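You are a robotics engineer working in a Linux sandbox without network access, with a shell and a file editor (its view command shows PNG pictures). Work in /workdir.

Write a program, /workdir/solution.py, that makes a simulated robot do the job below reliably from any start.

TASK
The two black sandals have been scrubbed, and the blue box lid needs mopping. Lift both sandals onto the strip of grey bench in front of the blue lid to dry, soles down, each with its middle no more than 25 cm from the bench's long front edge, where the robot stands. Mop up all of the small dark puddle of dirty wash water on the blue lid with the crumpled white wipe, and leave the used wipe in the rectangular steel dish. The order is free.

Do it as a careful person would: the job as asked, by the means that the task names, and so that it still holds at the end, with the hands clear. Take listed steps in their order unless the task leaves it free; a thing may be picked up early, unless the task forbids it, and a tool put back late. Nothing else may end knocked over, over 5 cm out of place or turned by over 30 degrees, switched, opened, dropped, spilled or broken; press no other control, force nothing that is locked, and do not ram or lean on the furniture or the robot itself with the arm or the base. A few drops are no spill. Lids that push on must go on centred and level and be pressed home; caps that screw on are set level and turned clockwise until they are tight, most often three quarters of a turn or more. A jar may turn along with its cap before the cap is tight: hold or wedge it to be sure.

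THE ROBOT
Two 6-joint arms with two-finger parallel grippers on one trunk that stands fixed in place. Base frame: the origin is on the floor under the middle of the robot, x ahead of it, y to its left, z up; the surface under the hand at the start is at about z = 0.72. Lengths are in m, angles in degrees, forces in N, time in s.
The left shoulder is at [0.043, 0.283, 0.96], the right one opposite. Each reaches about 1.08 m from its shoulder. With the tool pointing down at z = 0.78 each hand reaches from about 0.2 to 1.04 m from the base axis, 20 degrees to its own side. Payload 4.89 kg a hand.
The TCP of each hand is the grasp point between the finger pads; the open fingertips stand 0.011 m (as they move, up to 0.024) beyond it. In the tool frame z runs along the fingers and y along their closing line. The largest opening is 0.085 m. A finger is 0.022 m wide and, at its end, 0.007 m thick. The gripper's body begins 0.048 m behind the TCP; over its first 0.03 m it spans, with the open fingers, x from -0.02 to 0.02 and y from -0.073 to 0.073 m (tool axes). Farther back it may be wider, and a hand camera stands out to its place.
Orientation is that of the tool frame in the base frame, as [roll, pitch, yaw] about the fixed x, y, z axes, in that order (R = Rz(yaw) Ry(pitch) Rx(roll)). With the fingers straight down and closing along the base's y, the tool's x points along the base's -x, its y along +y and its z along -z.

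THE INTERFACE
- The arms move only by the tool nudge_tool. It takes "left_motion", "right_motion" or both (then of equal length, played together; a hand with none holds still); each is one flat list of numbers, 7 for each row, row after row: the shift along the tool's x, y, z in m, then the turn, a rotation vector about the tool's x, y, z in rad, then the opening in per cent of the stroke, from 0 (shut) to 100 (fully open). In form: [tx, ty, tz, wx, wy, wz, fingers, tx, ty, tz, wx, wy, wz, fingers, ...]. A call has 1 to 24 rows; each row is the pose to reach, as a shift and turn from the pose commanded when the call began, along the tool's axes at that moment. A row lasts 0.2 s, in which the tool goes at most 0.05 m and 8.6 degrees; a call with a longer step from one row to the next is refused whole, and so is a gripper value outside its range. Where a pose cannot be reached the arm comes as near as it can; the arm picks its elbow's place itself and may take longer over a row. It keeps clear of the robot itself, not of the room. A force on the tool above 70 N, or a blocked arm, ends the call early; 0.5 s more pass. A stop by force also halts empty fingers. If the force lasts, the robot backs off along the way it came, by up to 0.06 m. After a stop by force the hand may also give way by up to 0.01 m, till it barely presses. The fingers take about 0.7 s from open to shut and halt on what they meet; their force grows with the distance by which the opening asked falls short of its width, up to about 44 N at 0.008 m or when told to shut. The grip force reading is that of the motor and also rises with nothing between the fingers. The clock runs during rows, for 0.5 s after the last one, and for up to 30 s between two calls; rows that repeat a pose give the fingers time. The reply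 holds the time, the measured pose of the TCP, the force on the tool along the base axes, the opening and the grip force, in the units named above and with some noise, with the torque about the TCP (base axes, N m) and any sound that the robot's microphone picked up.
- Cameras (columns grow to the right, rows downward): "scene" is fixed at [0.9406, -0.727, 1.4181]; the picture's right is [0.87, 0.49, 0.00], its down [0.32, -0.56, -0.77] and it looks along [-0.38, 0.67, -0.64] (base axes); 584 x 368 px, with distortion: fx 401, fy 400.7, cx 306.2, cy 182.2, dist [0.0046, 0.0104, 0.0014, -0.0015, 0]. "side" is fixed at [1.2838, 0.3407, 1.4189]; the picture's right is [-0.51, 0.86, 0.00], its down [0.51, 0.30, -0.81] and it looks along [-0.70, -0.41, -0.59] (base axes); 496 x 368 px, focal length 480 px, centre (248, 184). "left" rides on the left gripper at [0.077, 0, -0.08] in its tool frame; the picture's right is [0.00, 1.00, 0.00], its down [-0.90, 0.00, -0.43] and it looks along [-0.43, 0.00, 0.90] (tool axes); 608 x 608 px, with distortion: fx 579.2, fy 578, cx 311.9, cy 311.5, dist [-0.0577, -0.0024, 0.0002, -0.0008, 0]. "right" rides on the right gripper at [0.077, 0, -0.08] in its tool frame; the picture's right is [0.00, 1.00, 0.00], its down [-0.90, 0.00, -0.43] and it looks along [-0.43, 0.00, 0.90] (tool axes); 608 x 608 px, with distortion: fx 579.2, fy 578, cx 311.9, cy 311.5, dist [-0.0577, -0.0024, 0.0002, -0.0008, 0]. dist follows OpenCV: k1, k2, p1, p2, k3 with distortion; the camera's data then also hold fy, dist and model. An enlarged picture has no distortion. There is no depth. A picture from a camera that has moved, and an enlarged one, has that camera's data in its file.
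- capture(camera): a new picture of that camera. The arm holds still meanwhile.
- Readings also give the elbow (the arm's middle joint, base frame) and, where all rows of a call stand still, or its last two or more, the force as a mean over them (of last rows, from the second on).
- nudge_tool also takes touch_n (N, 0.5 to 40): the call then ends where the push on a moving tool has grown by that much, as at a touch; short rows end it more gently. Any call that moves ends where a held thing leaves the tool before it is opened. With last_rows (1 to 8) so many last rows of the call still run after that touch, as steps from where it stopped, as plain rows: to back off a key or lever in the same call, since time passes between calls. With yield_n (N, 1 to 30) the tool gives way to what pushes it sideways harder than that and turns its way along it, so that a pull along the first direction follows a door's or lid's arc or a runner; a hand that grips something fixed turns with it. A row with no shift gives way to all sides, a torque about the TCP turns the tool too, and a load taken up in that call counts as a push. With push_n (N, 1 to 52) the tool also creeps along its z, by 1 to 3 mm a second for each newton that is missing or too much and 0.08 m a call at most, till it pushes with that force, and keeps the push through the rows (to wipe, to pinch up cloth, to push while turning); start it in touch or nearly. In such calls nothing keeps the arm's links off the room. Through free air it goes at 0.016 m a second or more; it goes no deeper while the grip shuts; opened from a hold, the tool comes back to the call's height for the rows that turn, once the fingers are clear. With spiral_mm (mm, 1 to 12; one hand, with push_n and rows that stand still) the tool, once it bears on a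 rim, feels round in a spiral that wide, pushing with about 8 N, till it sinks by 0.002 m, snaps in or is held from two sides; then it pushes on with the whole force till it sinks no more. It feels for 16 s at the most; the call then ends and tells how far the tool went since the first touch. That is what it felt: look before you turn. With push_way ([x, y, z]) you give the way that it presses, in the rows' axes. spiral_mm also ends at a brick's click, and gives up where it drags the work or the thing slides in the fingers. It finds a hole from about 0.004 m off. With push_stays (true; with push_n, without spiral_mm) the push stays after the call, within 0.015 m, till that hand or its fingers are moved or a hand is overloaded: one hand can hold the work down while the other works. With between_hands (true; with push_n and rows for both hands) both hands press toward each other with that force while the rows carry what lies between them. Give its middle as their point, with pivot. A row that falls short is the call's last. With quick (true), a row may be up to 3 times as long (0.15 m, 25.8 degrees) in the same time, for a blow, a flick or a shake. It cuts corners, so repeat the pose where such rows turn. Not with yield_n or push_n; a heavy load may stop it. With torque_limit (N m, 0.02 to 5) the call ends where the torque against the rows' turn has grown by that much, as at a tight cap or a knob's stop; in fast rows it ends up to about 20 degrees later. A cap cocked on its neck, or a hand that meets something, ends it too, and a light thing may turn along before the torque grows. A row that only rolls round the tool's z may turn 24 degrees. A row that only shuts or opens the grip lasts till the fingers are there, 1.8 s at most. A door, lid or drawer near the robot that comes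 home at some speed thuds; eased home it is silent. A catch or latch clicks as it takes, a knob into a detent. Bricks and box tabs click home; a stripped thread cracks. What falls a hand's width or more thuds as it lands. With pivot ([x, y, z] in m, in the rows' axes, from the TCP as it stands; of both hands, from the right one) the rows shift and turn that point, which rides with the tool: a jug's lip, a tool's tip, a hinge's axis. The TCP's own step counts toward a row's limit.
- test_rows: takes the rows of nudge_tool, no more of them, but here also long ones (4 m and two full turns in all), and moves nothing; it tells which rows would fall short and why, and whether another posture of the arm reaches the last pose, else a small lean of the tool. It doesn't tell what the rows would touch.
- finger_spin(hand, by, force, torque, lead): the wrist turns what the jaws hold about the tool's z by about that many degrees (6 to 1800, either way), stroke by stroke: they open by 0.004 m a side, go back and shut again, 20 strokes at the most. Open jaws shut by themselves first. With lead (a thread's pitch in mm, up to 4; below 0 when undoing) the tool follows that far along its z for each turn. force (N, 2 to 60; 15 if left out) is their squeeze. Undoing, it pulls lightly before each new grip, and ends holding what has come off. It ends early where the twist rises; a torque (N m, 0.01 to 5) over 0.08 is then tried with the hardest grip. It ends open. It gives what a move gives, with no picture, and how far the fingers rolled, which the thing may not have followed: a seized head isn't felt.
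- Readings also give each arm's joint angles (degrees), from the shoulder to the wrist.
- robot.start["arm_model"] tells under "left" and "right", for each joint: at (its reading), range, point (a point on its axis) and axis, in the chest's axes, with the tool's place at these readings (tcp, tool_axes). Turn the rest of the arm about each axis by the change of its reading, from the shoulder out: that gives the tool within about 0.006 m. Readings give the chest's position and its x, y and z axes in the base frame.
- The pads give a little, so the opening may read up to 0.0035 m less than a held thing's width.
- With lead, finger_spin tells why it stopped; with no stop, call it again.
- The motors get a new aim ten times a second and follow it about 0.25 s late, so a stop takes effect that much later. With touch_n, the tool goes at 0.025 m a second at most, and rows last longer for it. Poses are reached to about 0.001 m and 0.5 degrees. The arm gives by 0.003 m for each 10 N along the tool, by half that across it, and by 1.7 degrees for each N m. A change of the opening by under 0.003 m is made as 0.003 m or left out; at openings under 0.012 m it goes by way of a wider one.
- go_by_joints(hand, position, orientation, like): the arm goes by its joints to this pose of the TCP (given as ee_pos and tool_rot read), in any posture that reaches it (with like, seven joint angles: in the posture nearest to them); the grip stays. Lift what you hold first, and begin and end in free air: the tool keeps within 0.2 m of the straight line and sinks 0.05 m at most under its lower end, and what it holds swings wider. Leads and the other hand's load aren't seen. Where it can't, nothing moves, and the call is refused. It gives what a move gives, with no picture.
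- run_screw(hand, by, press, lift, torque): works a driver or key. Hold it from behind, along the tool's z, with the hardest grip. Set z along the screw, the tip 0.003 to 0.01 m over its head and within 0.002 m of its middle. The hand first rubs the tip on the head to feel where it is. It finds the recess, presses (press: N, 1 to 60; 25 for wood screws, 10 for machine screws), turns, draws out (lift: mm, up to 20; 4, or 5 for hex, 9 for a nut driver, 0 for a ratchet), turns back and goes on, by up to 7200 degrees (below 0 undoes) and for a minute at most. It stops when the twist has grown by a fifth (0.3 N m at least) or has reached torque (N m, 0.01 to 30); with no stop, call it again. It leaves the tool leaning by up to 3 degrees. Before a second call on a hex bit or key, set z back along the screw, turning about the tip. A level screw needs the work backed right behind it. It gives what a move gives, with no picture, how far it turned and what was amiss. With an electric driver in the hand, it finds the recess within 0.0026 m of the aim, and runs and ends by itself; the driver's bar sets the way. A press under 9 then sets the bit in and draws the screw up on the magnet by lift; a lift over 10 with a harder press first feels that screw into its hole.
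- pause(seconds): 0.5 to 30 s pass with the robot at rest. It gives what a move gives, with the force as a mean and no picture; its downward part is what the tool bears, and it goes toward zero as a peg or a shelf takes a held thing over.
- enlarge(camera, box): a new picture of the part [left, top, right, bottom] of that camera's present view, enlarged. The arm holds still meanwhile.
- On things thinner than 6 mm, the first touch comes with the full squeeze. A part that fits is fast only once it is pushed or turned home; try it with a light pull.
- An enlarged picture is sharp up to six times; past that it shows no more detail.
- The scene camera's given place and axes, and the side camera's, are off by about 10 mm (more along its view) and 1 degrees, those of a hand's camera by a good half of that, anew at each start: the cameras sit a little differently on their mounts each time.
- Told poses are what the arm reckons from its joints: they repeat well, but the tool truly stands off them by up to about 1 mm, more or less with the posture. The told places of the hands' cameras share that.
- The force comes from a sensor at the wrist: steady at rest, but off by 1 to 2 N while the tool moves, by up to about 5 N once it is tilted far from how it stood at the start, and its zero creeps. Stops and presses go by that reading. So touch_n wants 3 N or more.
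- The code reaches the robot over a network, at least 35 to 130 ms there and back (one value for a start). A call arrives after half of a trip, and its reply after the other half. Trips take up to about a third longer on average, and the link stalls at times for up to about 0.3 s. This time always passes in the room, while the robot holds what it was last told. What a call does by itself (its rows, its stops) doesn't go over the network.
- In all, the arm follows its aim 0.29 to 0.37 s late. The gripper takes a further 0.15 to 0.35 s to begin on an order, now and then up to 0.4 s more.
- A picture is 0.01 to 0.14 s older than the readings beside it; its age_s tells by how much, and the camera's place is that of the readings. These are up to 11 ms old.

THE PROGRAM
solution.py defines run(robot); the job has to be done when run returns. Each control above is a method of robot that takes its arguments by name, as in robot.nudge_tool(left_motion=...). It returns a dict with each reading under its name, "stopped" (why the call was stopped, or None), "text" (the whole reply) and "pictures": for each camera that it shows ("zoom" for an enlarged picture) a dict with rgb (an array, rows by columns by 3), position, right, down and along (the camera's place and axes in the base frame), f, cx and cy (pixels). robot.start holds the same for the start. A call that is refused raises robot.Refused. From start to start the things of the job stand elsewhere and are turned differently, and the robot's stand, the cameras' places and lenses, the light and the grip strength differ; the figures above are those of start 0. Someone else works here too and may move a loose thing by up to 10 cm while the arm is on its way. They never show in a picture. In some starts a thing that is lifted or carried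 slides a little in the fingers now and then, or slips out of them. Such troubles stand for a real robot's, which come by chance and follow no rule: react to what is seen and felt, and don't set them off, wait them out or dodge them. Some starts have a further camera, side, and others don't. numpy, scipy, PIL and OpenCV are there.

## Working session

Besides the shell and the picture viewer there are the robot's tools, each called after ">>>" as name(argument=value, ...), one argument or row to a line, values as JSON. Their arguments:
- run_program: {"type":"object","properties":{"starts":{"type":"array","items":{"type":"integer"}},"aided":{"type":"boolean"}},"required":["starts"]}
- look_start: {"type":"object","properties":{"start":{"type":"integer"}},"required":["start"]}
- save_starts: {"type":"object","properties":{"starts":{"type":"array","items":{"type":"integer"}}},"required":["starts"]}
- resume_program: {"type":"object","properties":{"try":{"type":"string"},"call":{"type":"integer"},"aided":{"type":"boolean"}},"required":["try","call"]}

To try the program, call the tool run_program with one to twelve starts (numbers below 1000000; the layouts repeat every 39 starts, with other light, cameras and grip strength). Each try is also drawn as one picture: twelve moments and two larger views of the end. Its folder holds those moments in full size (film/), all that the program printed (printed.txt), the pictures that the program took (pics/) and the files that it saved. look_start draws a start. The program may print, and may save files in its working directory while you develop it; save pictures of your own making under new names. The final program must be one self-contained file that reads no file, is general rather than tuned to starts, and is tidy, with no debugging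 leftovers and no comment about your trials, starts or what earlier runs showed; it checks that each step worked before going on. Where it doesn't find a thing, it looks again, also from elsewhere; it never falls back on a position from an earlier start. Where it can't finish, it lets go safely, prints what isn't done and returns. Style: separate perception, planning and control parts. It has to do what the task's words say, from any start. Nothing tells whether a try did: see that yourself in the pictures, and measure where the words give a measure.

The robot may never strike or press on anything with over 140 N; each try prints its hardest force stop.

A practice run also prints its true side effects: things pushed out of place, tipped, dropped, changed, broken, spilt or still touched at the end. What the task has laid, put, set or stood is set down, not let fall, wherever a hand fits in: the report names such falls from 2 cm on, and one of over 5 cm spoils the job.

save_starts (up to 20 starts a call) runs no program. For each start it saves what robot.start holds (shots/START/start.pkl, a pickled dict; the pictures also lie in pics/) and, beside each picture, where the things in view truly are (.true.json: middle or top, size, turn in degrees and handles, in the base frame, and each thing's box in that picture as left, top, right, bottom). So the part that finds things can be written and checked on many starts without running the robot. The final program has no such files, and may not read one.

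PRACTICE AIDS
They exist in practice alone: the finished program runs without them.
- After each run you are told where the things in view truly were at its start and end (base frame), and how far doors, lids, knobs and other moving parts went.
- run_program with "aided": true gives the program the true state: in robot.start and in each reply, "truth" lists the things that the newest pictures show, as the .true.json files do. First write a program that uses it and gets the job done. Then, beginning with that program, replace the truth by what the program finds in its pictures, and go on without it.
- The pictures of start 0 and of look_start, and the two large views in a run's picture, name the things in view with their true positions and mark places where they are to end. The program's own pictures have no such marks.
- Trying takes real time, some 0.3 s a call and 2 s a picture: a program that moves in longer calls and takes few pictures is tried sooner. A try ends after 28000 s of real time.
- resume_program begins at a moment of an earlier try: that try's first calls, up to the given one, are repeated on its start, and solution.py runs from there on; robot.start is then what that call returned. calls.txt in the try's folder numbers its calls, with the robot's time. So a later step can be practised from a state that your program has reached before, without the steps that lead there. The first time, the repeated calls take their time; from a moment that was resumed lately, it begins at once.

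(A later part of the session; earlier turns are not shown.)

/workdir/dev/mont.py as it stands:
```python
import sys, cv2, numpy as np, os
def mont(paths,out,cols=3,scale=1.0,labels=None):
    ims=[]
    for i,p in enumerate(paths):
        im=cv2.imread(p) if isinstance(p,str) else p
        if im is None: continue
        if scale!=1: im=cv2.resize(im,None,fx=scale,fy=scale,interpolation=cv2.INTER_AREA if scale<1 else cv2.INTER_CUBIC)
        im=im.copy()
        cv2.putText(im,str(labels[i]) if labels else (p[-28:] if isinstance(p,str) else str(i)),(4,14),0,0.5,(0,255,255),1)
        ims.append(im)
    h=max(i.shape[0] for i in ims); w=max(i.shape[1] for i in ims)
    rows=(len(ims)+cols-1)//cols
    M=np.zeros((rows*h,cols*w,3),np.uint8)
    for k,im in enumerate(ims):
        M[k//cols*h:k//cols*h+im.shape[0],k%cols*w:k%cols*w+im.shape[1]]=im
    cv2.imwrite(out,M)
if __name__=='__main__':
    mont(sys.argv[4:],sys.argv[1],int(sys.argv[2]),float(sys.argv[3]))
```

View /workdir/view/a.png

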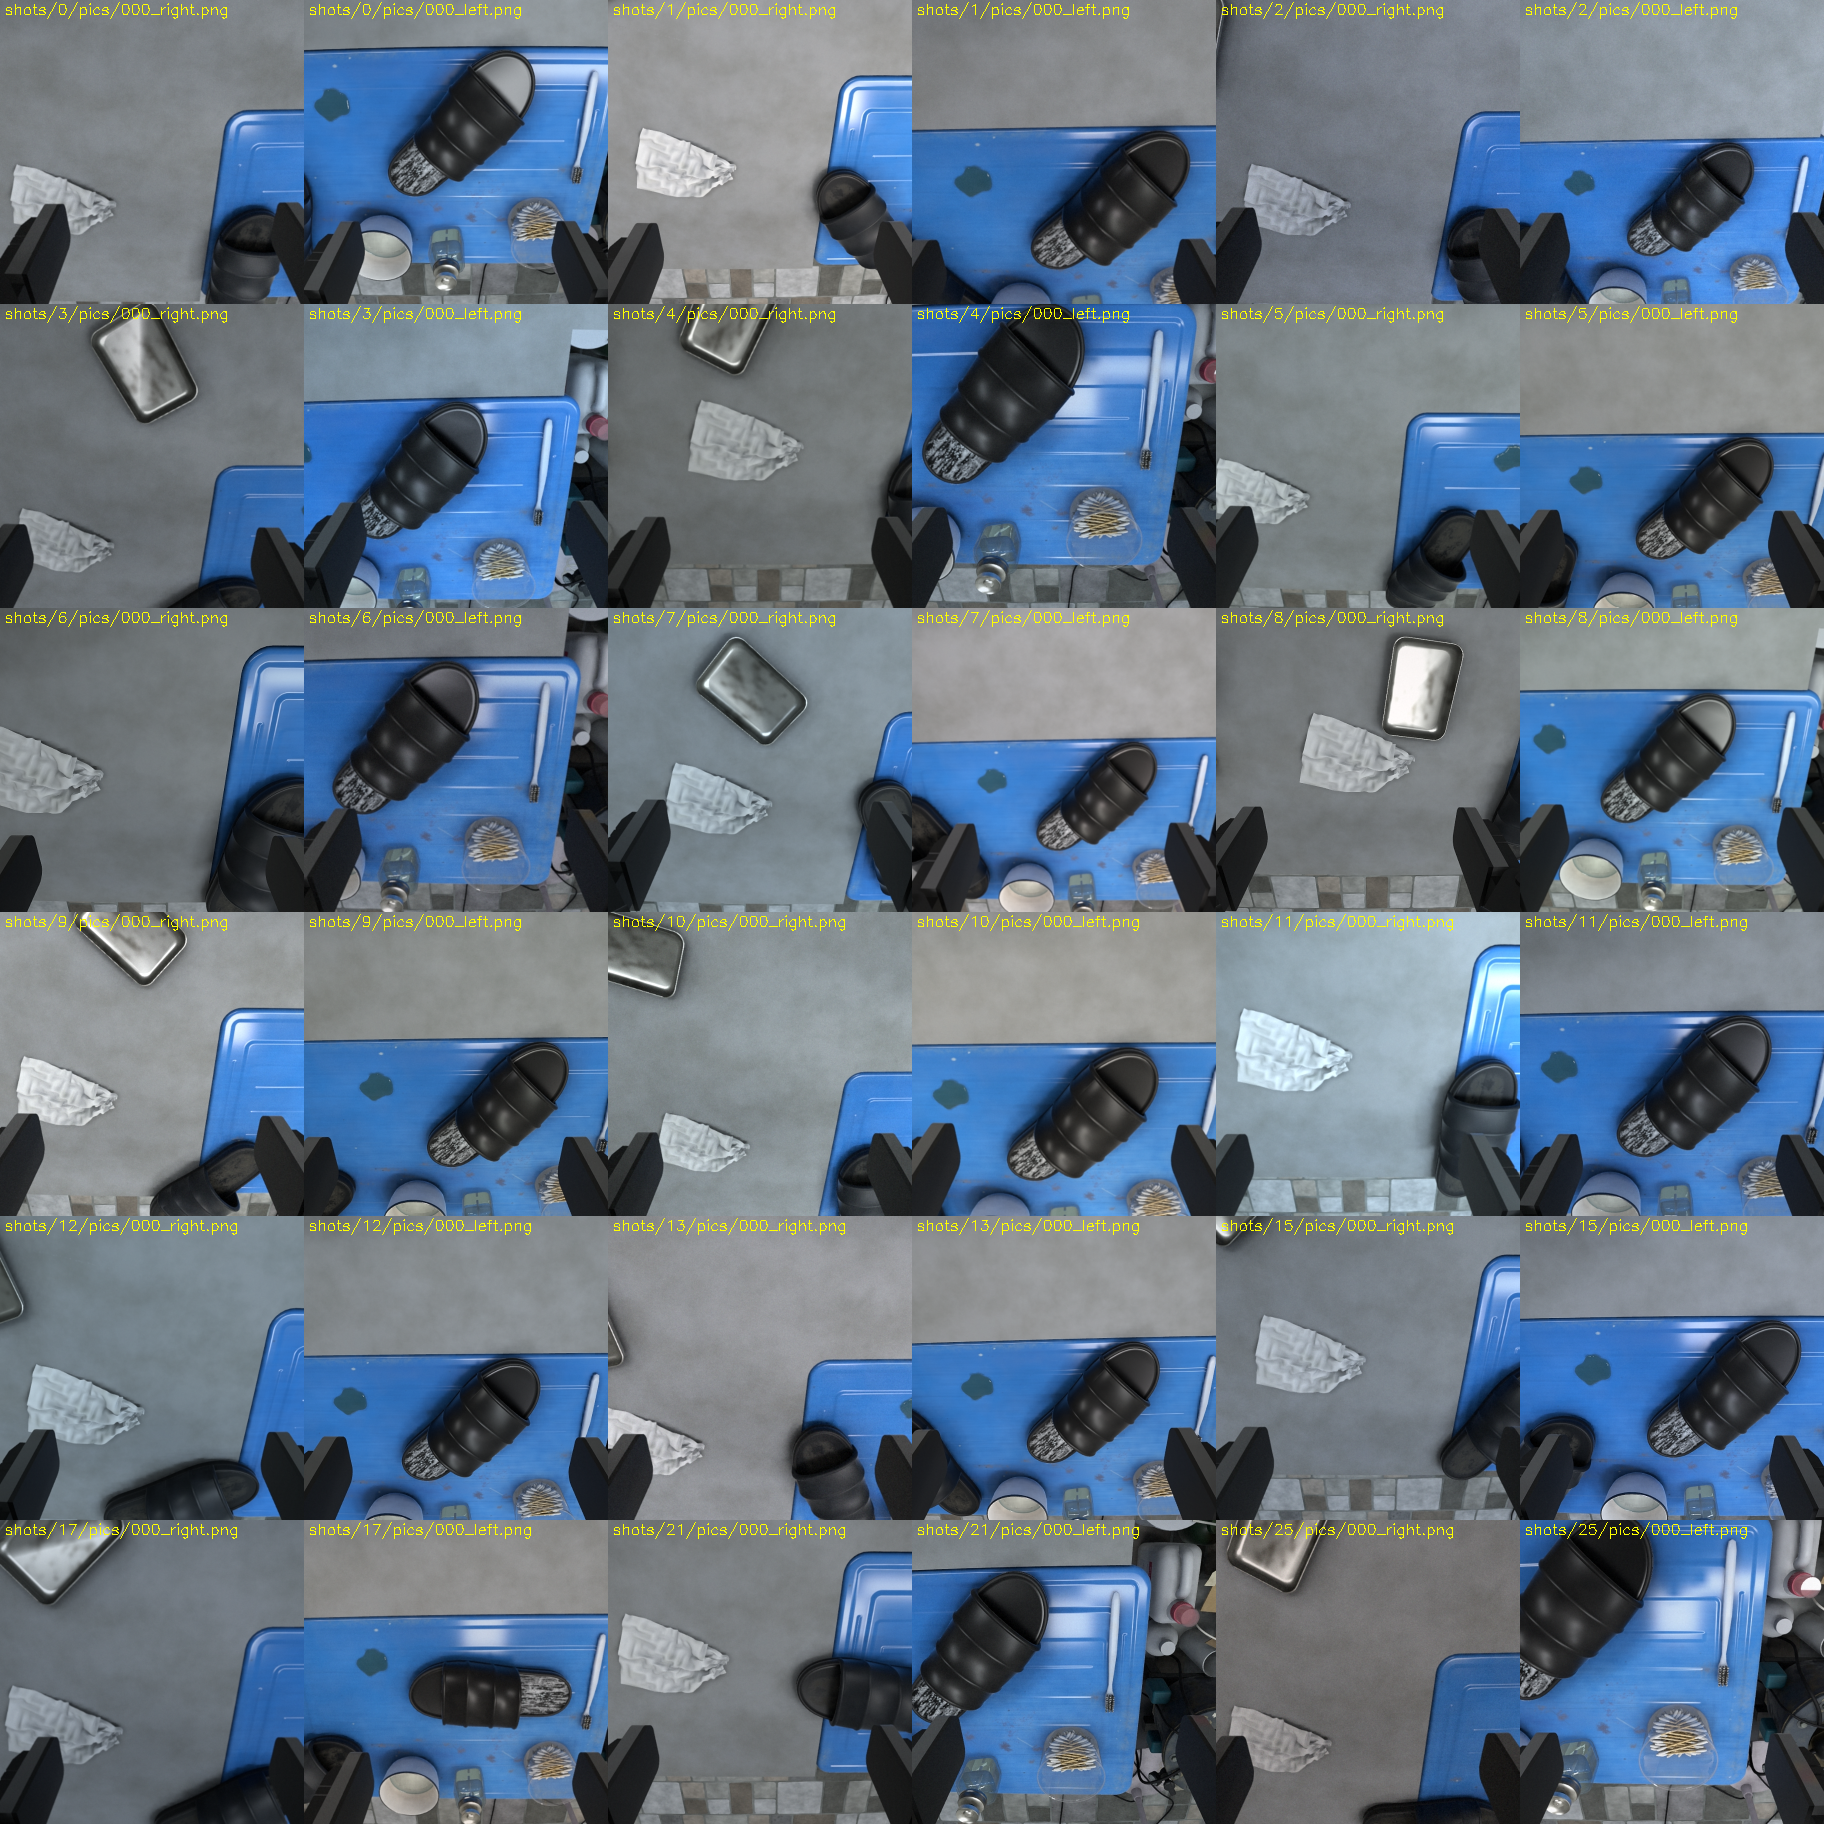

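```bash
cd /workdir; python3 - <<'E'
import json,pickle,glob,numpy as np
from scipy.spatial.transform import Rotation as Rot
np.set_printoptions(precision=3,suppress=True)
for i in range(0,26,2):
    s=pickle.load(open(f'shots/{i}/start.pkl','rb'))
    for h in('left','right'):
        p=s['pictures'][h];R=Rot.from_euler('xyz',s[h+'_tool_rot'],degrees=True).as_matrix()
        print(i,h,R.T@(p['position']-s[h+'_ee_pos']),R.T@p['along'],R.T@p['right'],p['f'],p['rgb'].shape,p.get('dist'))
E
cat > dev/base.py <<'E'
import numpy as np, cv2, pickle
from scipy.spatial.transform import Rotation as Rot
np.set_printoptions(precision=4,suppress=True)
def frame(z,x_hint):
    z=np.array(z,float);z/=np.linalg.norm(z);x=np.array(x_hint,float);x-=z*(x@z);x/=np.linalg.norm(x)
    return np.c_[x,np.cross(z,x),z]
def down(yaw=0,tilt=0):
    # yaw: direction (deg) the camera looks to; tilt: fingers lean to that direction
    a=np.radians(yaw);t=np.radians(tilt);d=np.array([np.cos(a),np.sin(a),0])
    z=d*np.sin(t)+np.array([0,0,-np.cos(t)]);x=-d*np.cos(t)+np.array([0,0,-np.sin(t)])
    return np.c_[x,np.cross(z,x),z]
class Arm:
    def __init__(s,robot,hand,st):
        s.r=robot;s.h=hand;s.st=st;s.g=100.
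    def pose(s):
        l=s.st['last'];return np.array(l[s.h+'_ee_pos']),Rot.from_euler('xyz',l[s.h+'_tool_rot'],degrees=True).as_matrix()
    def call(s,rows,**k):
        r=s.r.nudge_tool(**{s.h+'_motion':[float(v) for row in rows for v in row]},**k);s.st['last']=r;return r
    def move(s,p,R=None,step=0.04,ang=7.5,**k):
        for _ in range(6):
            p0,R0=s.pose()
            if R is None:R=R0
            d=R0.T@(np.array(p)-p0);w=Rot.from_matrix(R0.T@R).as_rotvec()
            n=max(1,int(np.ceil(max(np.linalg.norm(d)/step,np.degrees(np.linalg.norm(w))/ang))))
            r=s.call([[*(d*i/n),*(w*i/n),s.g] for i in range(1,min(n,24)+1)],**k)
            if n<=24 or r['stopped']:break
        return r
    def grip(s,g,n=2):
        s.g=g;return s.call([[0]*6+[g]]*n)
    def show(s,tag=''):
        l=s.st['last'];h=s.h
        print(tag,'t',l['clock'],l[h+'_ee_pos'],l[h+'_tool_rot'],'F',l[h+'_wrist_force'],'T',l[h+'_ft_torque'],'w',l[h+'_gripper_width'],l[h+'_finger_force'],'stop',l['stopped'])
def truth(r,name):
    t=r['truth']
    return [x for x in t if x['name']==name][0]
E
cat > dev/e1.py <<'E'
def run(robot):
    st={'last':robot.start}
    L=Arm(robot,'left',st);Rr=Arm(robot,'right',st)
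    print(type(robot.start['truth']),str(robot.start['truth'])[:600])
    c=np.array([0.716,0.209,0.75])
    out=[]
    def shot():
        r=robot.capture(camera='left');out.append(r['pictures']['left']);return r
    r=L.move([0.716,0.209,1.05],down(0,-25));print(r['text']);print(list(r['pictures']),list(r))
    print(shot()['text'])
    for yaw,tilt,dist in [(0,-25,.25),(46,-25,.22),(46,10,.2),(46,35,.22),(0,35,.22),(-44,35,.22),(-44,10,.2),(-44,-25,.2),(-44,-55,.2),(46,-55,.2)]:
        R=down(yaw,tilt)
        al=R@np.array([-.43,0,.9]);cam=c-al*(dist+0.1);p=cam-R@np.array([.077,0,-.08])
        r=L.move(p,R);L.show(str((yaw,tilt)));print(p,r['left_joint angles'])
        shot()
    pickle.dump(out,open('views.pkl','wb'))
E
cat dev/base.py dev/e1.py > solution.py
```

```text
0 left [ 0.076 -0.    -0.08 ] [-0.43   0.001  0.903] [0.002 1.    0.   ] 579.2 (608, 608, 3) [-0.058 -0.002  0.    -0.001  0.   ]
0 right [ 0.077  0.    -0.08 ] [-0.43   0.     0.903] [0.001 1.    0.   ] 579.2 (608, 608, 3) [-0.058 -0.002  0.    -0.001  0.   ]
2 left [ 0.077  0.001 -0.08 ] [-0.431  0.001  0.902] [ 0.002  1.    -0.001] 579.2 (608, 608, 3) [-0.058 -0.002  0.    -0.001  0.   ]
2 right [ 0.077  0.    -0.08 ] [-0.43   0.002  0.903] [ 0.002  1.    -0.002] 579.2 (608, 608, 3) [-0.058 -0.002  0.    -0.001  0.   ]
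4 left [ 0.077  0.001 -0.08 ] [-0.43  -0.001  0.903] [0.    1.    0.002] 579.2 (608, 608, 3) [-0.058 -0.002  0.    -0.001  0.   ]
4 right [ 0.077  0.    -0.08 ] [-0.429 -0.001  0.903] [-0.     1.     0.001] 579.2 (608, 608, 3) [-0.058 -0.002  0.    -0.001  0.   ]
6 left [ 0.076 -0.    -0.08 ] [-0.432 -0.     0.902] [-0.001  1.    -0.   ] 579.2 (608, 608, 3) [-0.058 -0.002  0.    -0.001  0.   ]
6 right [ 0.077  0.001 -0.08 ] [-0.431 -0.001  0.903] [-0.     1.     0.001] 579.2 (608, 608, 3) [-0.058 -0.002  0.    -0.001  0.   ]
8 left [ 0.078  0.001 -0.08 ] [-0.43   0.     0.903] [ 0.001  1.    -0.   ] 579.2 (608, 608, 3) [-0.058 -0.002  0.    -0.001  0.   ]
8 right [ 0.078 -0.001 -0.08 ] [-0.431  0.001  0.902] [ 0.     1.    -0.001] 579.2 (608, 608, 3) [-0.058 -0.002  0.    -0.001  0.   ]
10 left [ 0.077  0.    -0.08 ] [-0.431  0.     0.902] [0.002 1.    0.001] 579.2 (608, 608, 3) [-0.058 -0.002  0.    -0.001  0.   ]
10 right [ 0.077 -0.    -0.08 ] [-0.43   0.     0.903] [-0.  1. -0.] 579.2 (608, 608, 3) [-0.058 -0.002  0.    -0.001  0.   ]
12 left [ 0.077 -0.001 -0.08 ] [-0.43  -0.     0.903] [-0.001  1.    -0.   ] 579.2 (608, 608, 3) [-0.058 -0.002  0.    -0.001  0.   ]
12 right [ 0.077 -0.    -0.08 ] [-0.43   0.     0.903] [-0.001  1.    -0.001] 579.2 (608, 608, 3) [-0.058 -0.002  0.    -0.001  0.   ]
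14 left [ 0.077  0.001 -0.08 ] [-0.431 -0.001  0.902] [-0.001  1.     0.   ] 579.2 (608, 608, 3) [-0.058 -0.002  0.    -0.001  0.   ]
14 right [ 0.077  0.    -0.08 ] [-0.431 -0.     0.902] [-0.001  1.     0.   ] 579.2 (608, 608, 3) [-0.058 -0.002  0.    -0.001  0.   ]
16 left [ 0.078 -0.001 -0.08 ] [-0.432  0.     0.902] [0.001 1.    0.   ] 579.2 (608, 608, 3) [-0.058 -0.002  0.    -0.001  0.   ]
16 right [ 0.077 -0.    -0.08 ] [-0.43   0.     0.903] [ 0.  1. -0.] 579.2 (608, 608, 3) [-0.058 -0.002  0.    -0.001  0.   ]
18 left [ 0.079  0.001 -0.079] [-0.43  -0.001  0.903] [-0.     1.     0.001] 579.2 (608, 608, 3) [-0.058 -0.002  0.    -0.001  0.   ]
18 right [ 0.078  0.    -0.08 ] [-0.43  -0.001  0.903] [-0.001  1.     0.001] 579.2 (608, 608, 3) [-0.058 -0.002  0.    -0.001  0.   ]
20 left [ 0.077  0.001 -0.08 ] [-0.431 -0.001  0.902] [-0.     1.     0.001] 579.2 (608, 608, 3) [-0.058 -0.002  0.    -0.001  0.   ]
20 right [ 0.076  0.    -0.078] [-0.431 -0.     0.902] [-0.  1.  0.] 579.2 (608, 608, 3) [-0.058 -0.002  0.    -0.001  0.   ]
22 left [ 0.077 -0.001 -0.08 ] [-0.43   0.001  0.903] [-0.001  1.    -0.002] 579.2 (608, 608, 3) [-0.058 -0.002  0.    -0.001  0.   ]
22 right [ 0.076 -0.    -0.08 ] [-0.43   0.     0.903] [-0.001  1.    -0.001] 579.2 (608, 608, 3) [-0.058 -0.002  0.    -0.001  0.   ]
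24 left [ 0.077  0.001 -0.08 ] [-0.431  0.001  0.902] [-0.001  1.    -0.002] 579.2 (608, 608, 3) [-0.058 -0.002  0.    -0.001  0.   ]
24 right [ 0.077  0.    -0.08 ] [-0.431  0.002  0.902] [-0.001  1.    -0.003] 579.2 (608, 608, 3) [-0.058 -0.002  0.    -0.001  0.   ]
```

>>> run_program(
  starts=[0],
  aided=true,
)

```text
start 0: the program ran to its end; ended at 18 s after 22 calls; force stops 0; side effects: none; picture: runs/003_start0/film.png
truly, at the start (base frame, m): black right sandal middle [0.716, 0.209, 0.76], turned 136.0 degrees; bench front top [0.378, 0.12, 0.72], turned -90.0 degrees; black left sandal middle [0.901, -0.095, 0.76], turned 173.0 degrees; white wipe middle [0.759, -0.385, 0.731], its own corners [[0.755, -0.305, 0.727], [0.687, -0.45, 0.722], [0.801, -0.483, 0.72], [0.78, -0.311, 0.725]], 61% lying open; steel dish for used swabs middle [0.364, -0.24, 0.729], turned 131.0 degrees; steel pump dish middle [0.93, 0.192, 0.815], slid to -0.0 (shut 0.0, open 0.006); steel pump collar middle [0.93, 0.192, 0.768], turned -81.0 degrees; pale blue toothbrush middle [0.72, 0.4, 0.727], turned 0.0 degrees; cotton swab middle [0.868, 0.339, 0.747], turned -74.0 degrees; cotton swab middle [0.867, 0.334, 0.741], turned -66.0 degrees; cotton swab middle [0.865, 0.345, 0.743], turned -99.0 degrees; cotton swab middle [0.87, 0.344, 0.743], turned -99.0 degrees; cotton swab middle [0.871, 0.336, 0.741], turned -66.0 degrees; cotton swab middle [0.871, 0.33, 0.735], turned -51.0 degrees; cotton swab middle [0.876, 0.347, 0.746], turned -99.0 degrees; cotton swab middle [0.875, 0.34, 0.741], turned -66.0 degrees
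truly, at the end (base frame, m): black right sandal middle [0.716, 0.209, 0.76], turned 136.0 degrees; bench front top [0.378, 0.12, 0.72], turned -90.0 degrees; black left sandal middle [0.901, -0.095, 0.76], turned 173.0 degrees; white wipe middle [0.759, -0.385, 0.731], its own corners [[0.755, -0.305, 0.727], [0.687, -0.45, 0.722], [0.801, -0.483, 0.72], [0.78, -0.311, 0.725]], 61% lying open; steel dish for used swabs middle [0.364, -0.24, 0.729], turned 131.0 degrees; steel pump dish middle [0.93, 0.192, 0.815], slid to -0.0 (shut 0.0, open 0.006); steel pump collar middle [0.93, 0.192, 0.768], turned -81.0 degrees; glass pump bottle middle [0.93, 0.192, 0.76], turned -81.0 degrees; white bowl middle [0.918, 0.08, 0.75], turned -90.0 degrees; clear swab tub middle [0.885, 0.342, 0.755], turned -90.0 degrees; cotton swab middle [0.874, 0.342, 0.737], turned -112.0 degrees; cotton swab middle [0.867, 0.349, 0.738], turned -112.0 degrees; cotton swab middle [0.893, 0.325, 0.726], turned 23.0 degrees; cotton swab middle [0.887, 0.333, 0.726], turned 23.0 degrees; cotton swab middle [0.87, 0.353, 0.732], turned -124.0 degrees; pale blue toothbrush middle [0.72, 0.4, 0.727], turned 0.0 degrees
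truly, parts that move: steel pump dish slides from 0 (shut) to 6 (open) mm: -0 at the start, -0 to -0 on the way, -0 at the end
-170.0]
chest position: [0.0, 0.0002, 0.9602]
chest axes: [[1.0, -0.0001, -0.0002], [0.0001, 1.0, 0.0], [0.0002, 0.0, 1.0]]
[] ['stopped', 'text', 'clock', 'left_ee_pos', 'left_tool_rot', 'left_wrist_force', 'left_ft_torque', 'left_gripper_width', 'left_finger_force', 'left_joint angles', 'left_elbow', 'right_ee_pos', 'right_tool_rot', 'right_wrist_force', 'right_ft_torque', 'right_gripper_width', 'right_finger_force', 'right_joint angles', 'right_elbow', "left joints allow a turn about the tool's z of", 'chest position', 'chest axes', 'truth', 'pictures']
taken
(0, -25) t 2.8 [0.7481, 0.209, 0.994] [-179.9, -25.1, 180.0] F [-0.6, 0.4, 0.3] T [-0.04, -0.06, 0.05] w 0.0852 0.1 stop None
[0.7487 0.209  0.994 ] [5.5, 49.9, 0.0, 36.9, 61.8, 87.6, 5.0]
(46, -25) t 4.9 [0.7389, 0.2327, 0.9642] [179.8, -25.0, -133.8] F [-1.9, -1.1, 0.5] T [0.16, -0.26, 0.05] w 0.0852 0.0 stop None
[0.7389 0.2327 0.9641] [-1.5, 39.0, 0.0, 62.0, 82.5, 72.9, 41.8]
(46, 10) t 6.7 [0.658, 0.1486, 0.928] [-179.7, 9.9, -133.8] F [0.5, 0.3, 0.2] T [-0.05, 0.1, 0.03] w 0.0852 0.1 stop None
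[0.6575 0.1484 0.9281] [15.8, 25.6, 0.0, 92.6, 123.1, 98.6, 61.6]
(46, 35) t 8.3 [0.598, 0.0877, 0.8863] [179.7, 35.1, -134.3] F [2.0, 1.1, -0.8] T [-0.13, 0.23, 0.1] w 0.0852 0.0 stop None
[0.5986 0.0875 0.8856] [31.9, 29.7, 0.0, 101.7, 139.7, 124.2, 75.1]
(0, 35) t 10.5 [0.5471, 0.2086, 0.8853] [180.0, 34.9, 179.9] F [0.8, -0.5, -0.1] T [-0.01, 0.05, 0.07] w 0.0852 0.0 stop None
[0.5471 0.209  0.8856] [12.0, 15.3, 0.0, 135.6, 185.2, 96.8, 9.9]
(-44, 35) t 12.5 [0.5947, 0.3265, 0.8852] [-179.9, 34.9, 136.2] F [-1.4, -1.6, 0.0] T [0.12, -0.2, 0.18] w 0.0852 0.0 stop None
[0.5945 0.3264 0.8856] [-18.3, 12.8, 0.0, 132.3, 163.1, 59.5, -57.2]
(-44, 10) t 14.1 [0.6545, 0.2679, 0.9284] [179.8, 9.9, 136.1] F [-0.2, -0.4, -0.2] T [0.04, -0.07, 0.0] w 0.0852 0.0 stop None
[0.6554 0.2675 0.9281] [-1.1, 18.0, 0.0, 104.5, 129.6, 83.1, -44.5]
(-44, -25) t 15.8 [0.7399, 0.1849, 0.9442] [-179.7, -24.7, 135.6] F [0.6, 1.2, -0.7] T [-0.1, 0.18, 0.11] w 0.0852 0.0 stop None
[0.7399 0.186  0.9442] [12.5, 48.4, 0.0, 47.6, 74.6, 102.5, -29.4]
(-44, -55) t 17.2 [0.7645, 0.1625, 0.9298] [179.8, -35.7, 135.8] F [1.0, 1.3, 0.0] T [-0.12, 0.21, 0.2] w 0.0852 0.2 stop None
[0.8065 0.1216 0.9016] [15.1, 71.0, 0.0, 7.1, 46.1, 106.6, -24.3]
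(46, -55) t 18.1 [0.7642, 0.1667, 0.9276] [-179.6, -35.9, 137.7] F [1.2, 1.1, -1.0] T [-0.05, 0.28, 0.19] w 0.0852 0.0 stop None
[0.8034 0.2995 0.9016] [14.5, 73.2, 0.0, 2.9, 43.3, 105.5, -23.1]
```

```bash
cd /workdir; ls runs/003_start0 runs/003_start0/pics; head -50 runs/003_start0/printed.txt | cut -c1-300; cat runs/003_start0/calls.txt | cut -c1-200 | head; python3 dev/mont.py view/a.png 3 1 $(ls runs/003_start0/pics/*left.png | tail -n 10 | head -9)
```

```text
runs/003_start0:
calls.txt
film
film.png
pics
printed.txt
solution.py
views.pkl

runs/003_start0/pics:
000_left.json
000_left.png
000_right.json
000_right.png
000_scene.json
000_scene.png
000_side.json
000_side.png
002_left.json
002_left.png
004_left.json
004_left.png
006_left.json
006_left.png
009_left.json
009_left.png
011_left.json
011_left.png
013_left.json
013_left.png
016_left.json
016_left.png
018_left.json
018_left.png
020_left.json
020_left.png
022_left.json
022_left.png
025_left.json
025_left.png
<class 'list'> [{'name': 'black right sandal', 'centre': [0.716, 0.209, 0.76], 'size': [0.27, 0.108, 0.079], 'yaw': 136.0, 'tilt': 0, 'foot_top_z': [0.72, 0.799]}, {'name': 'bench front', 'top': [0.378, 0.12, 0.72], 'size': [1.28, 0.26], 'yaw': -90.0}, {'name': 'black left sandal', 'centre': [0.901,
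clock: 1.6
left_ee_pos: [0.7162, 0.2094, 1.0499]
left_tool_rot: [180.0, -24.8, 179.9]
left_wrist_force: [-1.0, 0.2, -0.2]
left_ft_torque: [-0.01, -0.08, 0.04]
left_gripper_width: 0.0852
left_finger_force: 0.0
left_joint angles: [5.7, 43.8, 0.0, 39.6, 58.8, 87.6, 5.1]
left_elbow: [0.3521, 0.384, 1.2671]
right_ee_pos: [0.5644, -0.2332, 1.0176]
right_tool_rot: [180.0, 0.0, -180.0]
right_wrist_force: [0.3, 0.2, 0.1]
right_ft_torque: [-0.03, 0.04, -0.01]
right_gripper_width: 0.0852
right_finger_force: 0.1
right_joint angles: [5.9, 6.5, 0.0, 101.7, 108.3, 90.0, 5.9]
right_elbow: [0.1071, -0.408, 1.382]
left joints allow a turn about the tool's z of: [180.0, -170.0]
chest position: [0.0, 0.0002, 0.9602]
chest axes: [[1.0, -0.0001, -0.0002], [0.0001, 1.0, 0.0], [0.0002, 0.0, 1.0]]
[] ['stopped', 'text', 'clock', 'left_ee_pos', 'left_tool_rot', 'left_wrist_force', 'left_ft_torque', 'left_gripper_width', 'left_finger_force', 'left_joint angles', 'left_elbow', 'right_ee_pos', 'right_tool_rot', 'right_wrist_force', 'right_ft_torque', 'right_gripper_width', 'right_finger_force', '
taken
(0, -25) t 2.8 [0.7481, 0.209, 0.994] [-179.9, -25.1, 180.0] F [-0.6, 0.4, 0.3] T [-0.04, -0.06, 0.05] w 0.0852 0.1 stop None
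[0.7487 0.209  0.994 ] [5.5, 49.9, 0.0, 36.9, 61.8, 87.6, 5.0]
(46, -25) t 4.9 [0.7389, 0.2327, 0.9642] [179.8, -25.0, -133.8] F [-1.9, -1.1, 0.5] T [0.16, -0.26, 0.05] w 0.0852 0.0 stop None
[0.7389 0.2327 0.9641] [-1.5, 39.0, 0.0, 62.0, 82.5, 72.9, 41.8]
(46, 10) t 6.7 [0.658, 0.1486, 0.928] [-179.7, 9.9, -133.8] F [0.5, 0.3, 0.2] T [-0.05, 0.1, 0.03] w 0.0852 0.1 stop None
[0.6575 0.1484 0.9281] [15.8, 25.6, 0.0, 92.6, 123.1, 98.6, 61.6]
(46, 35) t 8.3 [0.598, 0.0877, 0.8863] [179.7, 35.1, -134.3] F [2.0, 1.1, -0.8] T [-0.13, 0.23, 0.1] w 0.0852 0.0 stop None
[0.5986 0.0875 0.8856] [31.9, 29.7, 0.0, 101.7, 139.7, 124.2, 75.1]
(0, 35) t 10.5 [0.5471, 0.2086, 0.8853] [180.0, 34.9, 179.9] F [0.8, -0.5, -0.1] T [-0.01, 0.05, 0.07] w 0.0852 0.0 stop None
[0.5471 0.209  0.8856] [12.0, 15.3, 0.0, 135.6, 185.2, 96.8, 9.9]
(-44, 35) t 12.5 [0.5947, 0.3265, 0.8852] [-179.9, 34.9, 136.2] F [-1.4, -1.6, 0.0] T [0.12, -0.2, 0.18] w 0.0852 0.0 stop None
[0.5945 0.3264 0.8856] [-18.3, 12.8, 0.0, 132.3, 163.1, 59.5, -57.2]
(-44, 10) t 14.1 [0.6545, 0.2679, 0.9284] [179.8, 9.9, 136.1] F [-0.2, -0.4, -0.2] T [0.04, -0.07, 0.0] w 0.0852 0.0 stop None
[0.6554 0.2675 0.9281] [-1.1, 18.0, 0.0, 104.5, 129.6, 83.1, -44.5]
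(-44, -25) t 15.8 [0.7399, 0.1849, 0.9442] [-179.7, -24.7, 135.6] F [0.6, 1.2, -0.7] T [-0.1, 0.18, 0.11] w 0.0852 0.0 stop None
[0.7399 0.186  0.9442] [12.5, 48.4, 0.0, 47.6, 74.6, 102.5, -29.4]
(-44, -55) t 17.2 [0.7645, 0.1625, 0.9298] [179.8, -35.7, 135.8] F [1.0, 1.3, 0.0] T [-0.12, 0.21, 0.2] w 0.0852 0.2 stop None
[0.8065 0.1216 0.9016] [15.1, 71.0, 0.0, 7.1, 46.1, 106.6, -24.3]
(46, -55) t 18.1 [0.7642, 0.1667, 0.9276] [-179.6, -35.9, 137.7] F [1.2, 1.1, -1.0] T [-0.05, 0.28, 0.19] w 0.0852 0.0 stop None
[0.8034 0.2995 0.9016] [14.5, 73.2, 0.0, 2.9, 43.3, 105.5, -23.1]
1 1.6 s nudge_tool
2 1.6 s capture
3 2.8 s nudge_tool
4 2.8 s capture
5 4.9 s nudge_tool
6 5.0 s capture
7 6.7 s nudge_tool
8 6.7 s capture
9 8.3 s nudge_tool
10 8.3 s capture
```

View /workdir/view/a.png

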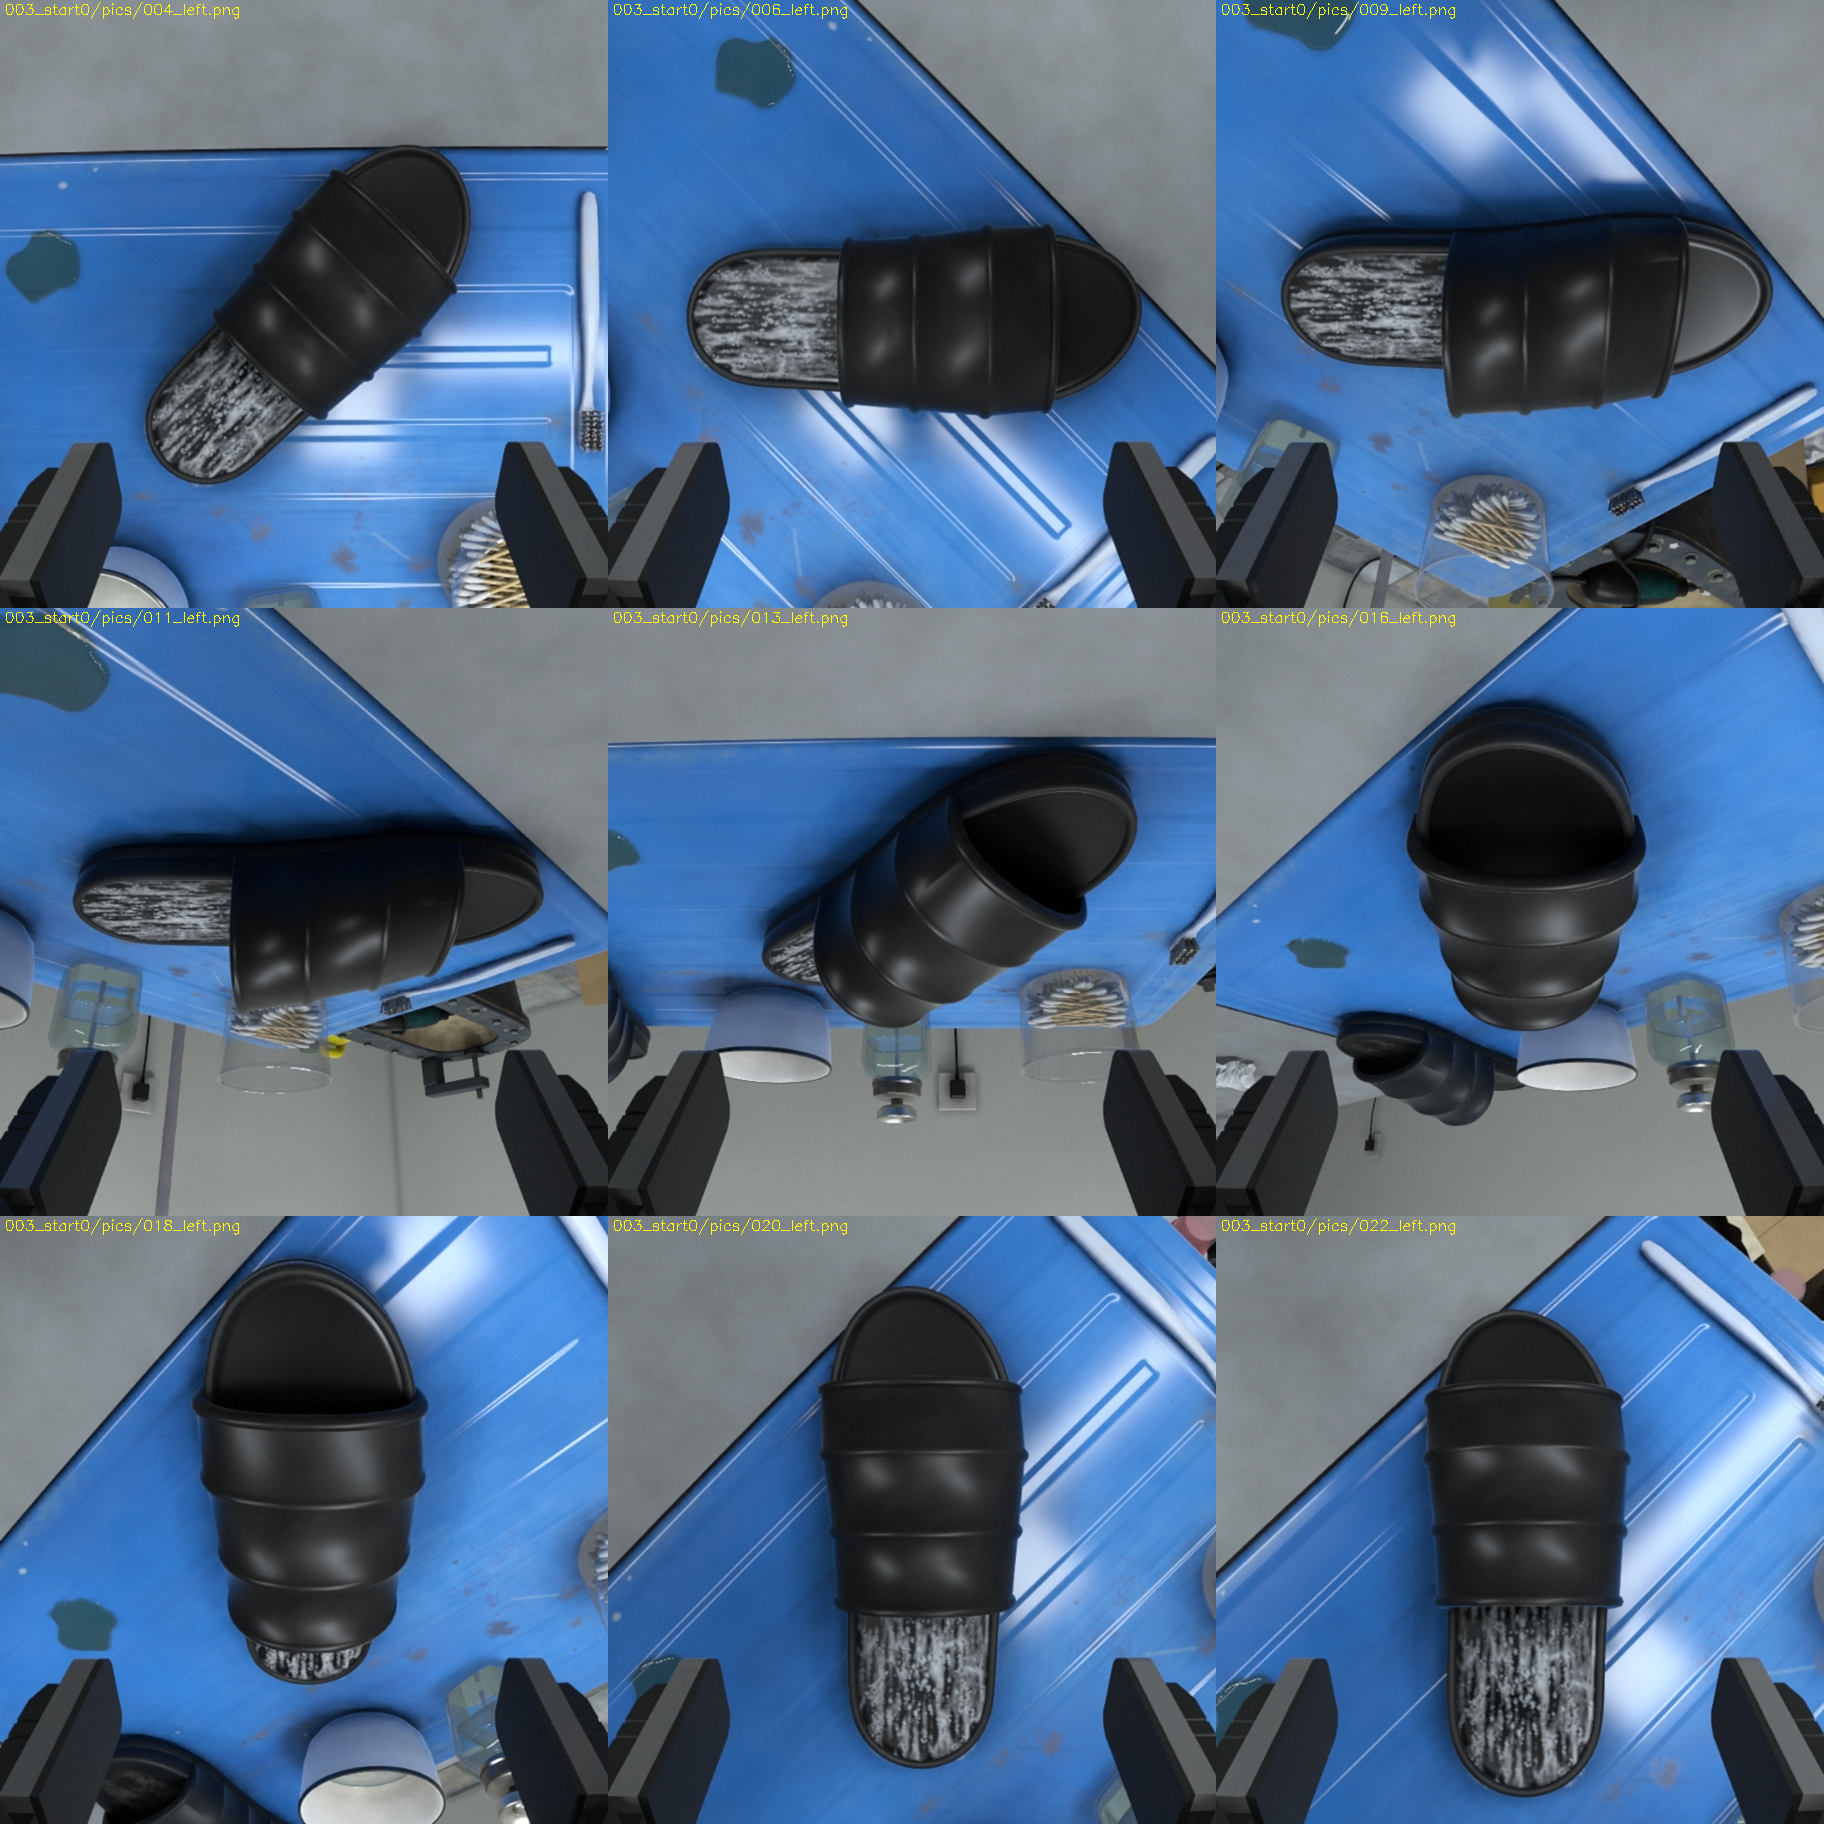

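```bash
cd /workdir; python3 - <<'E'
import cv2,numpy as np,sys
sys.path.insert(0,'dev');from mont import mont
ims=[]
for n,b in [('011',(50,180,570,440)),('006',(50,190,570,450)),('016',(150,80,450,440)),('013',(130,120,550,440))]:
    im=cv2.imread(f'runs/003_start0/pics/{n}_left.png')[b[1]:b[3],b[0]:b[2]]
    im=(np.clip(im/110.,0,1)**0.7*255).astype(np.uint8)
    ims.append(cv2.resize(im,None,fx=1.7,fy=1.7,interpolation=cv2.INTER_CUBIC))
mont(ims,'view/a.png',2)
E
```

```text
(no output)
```

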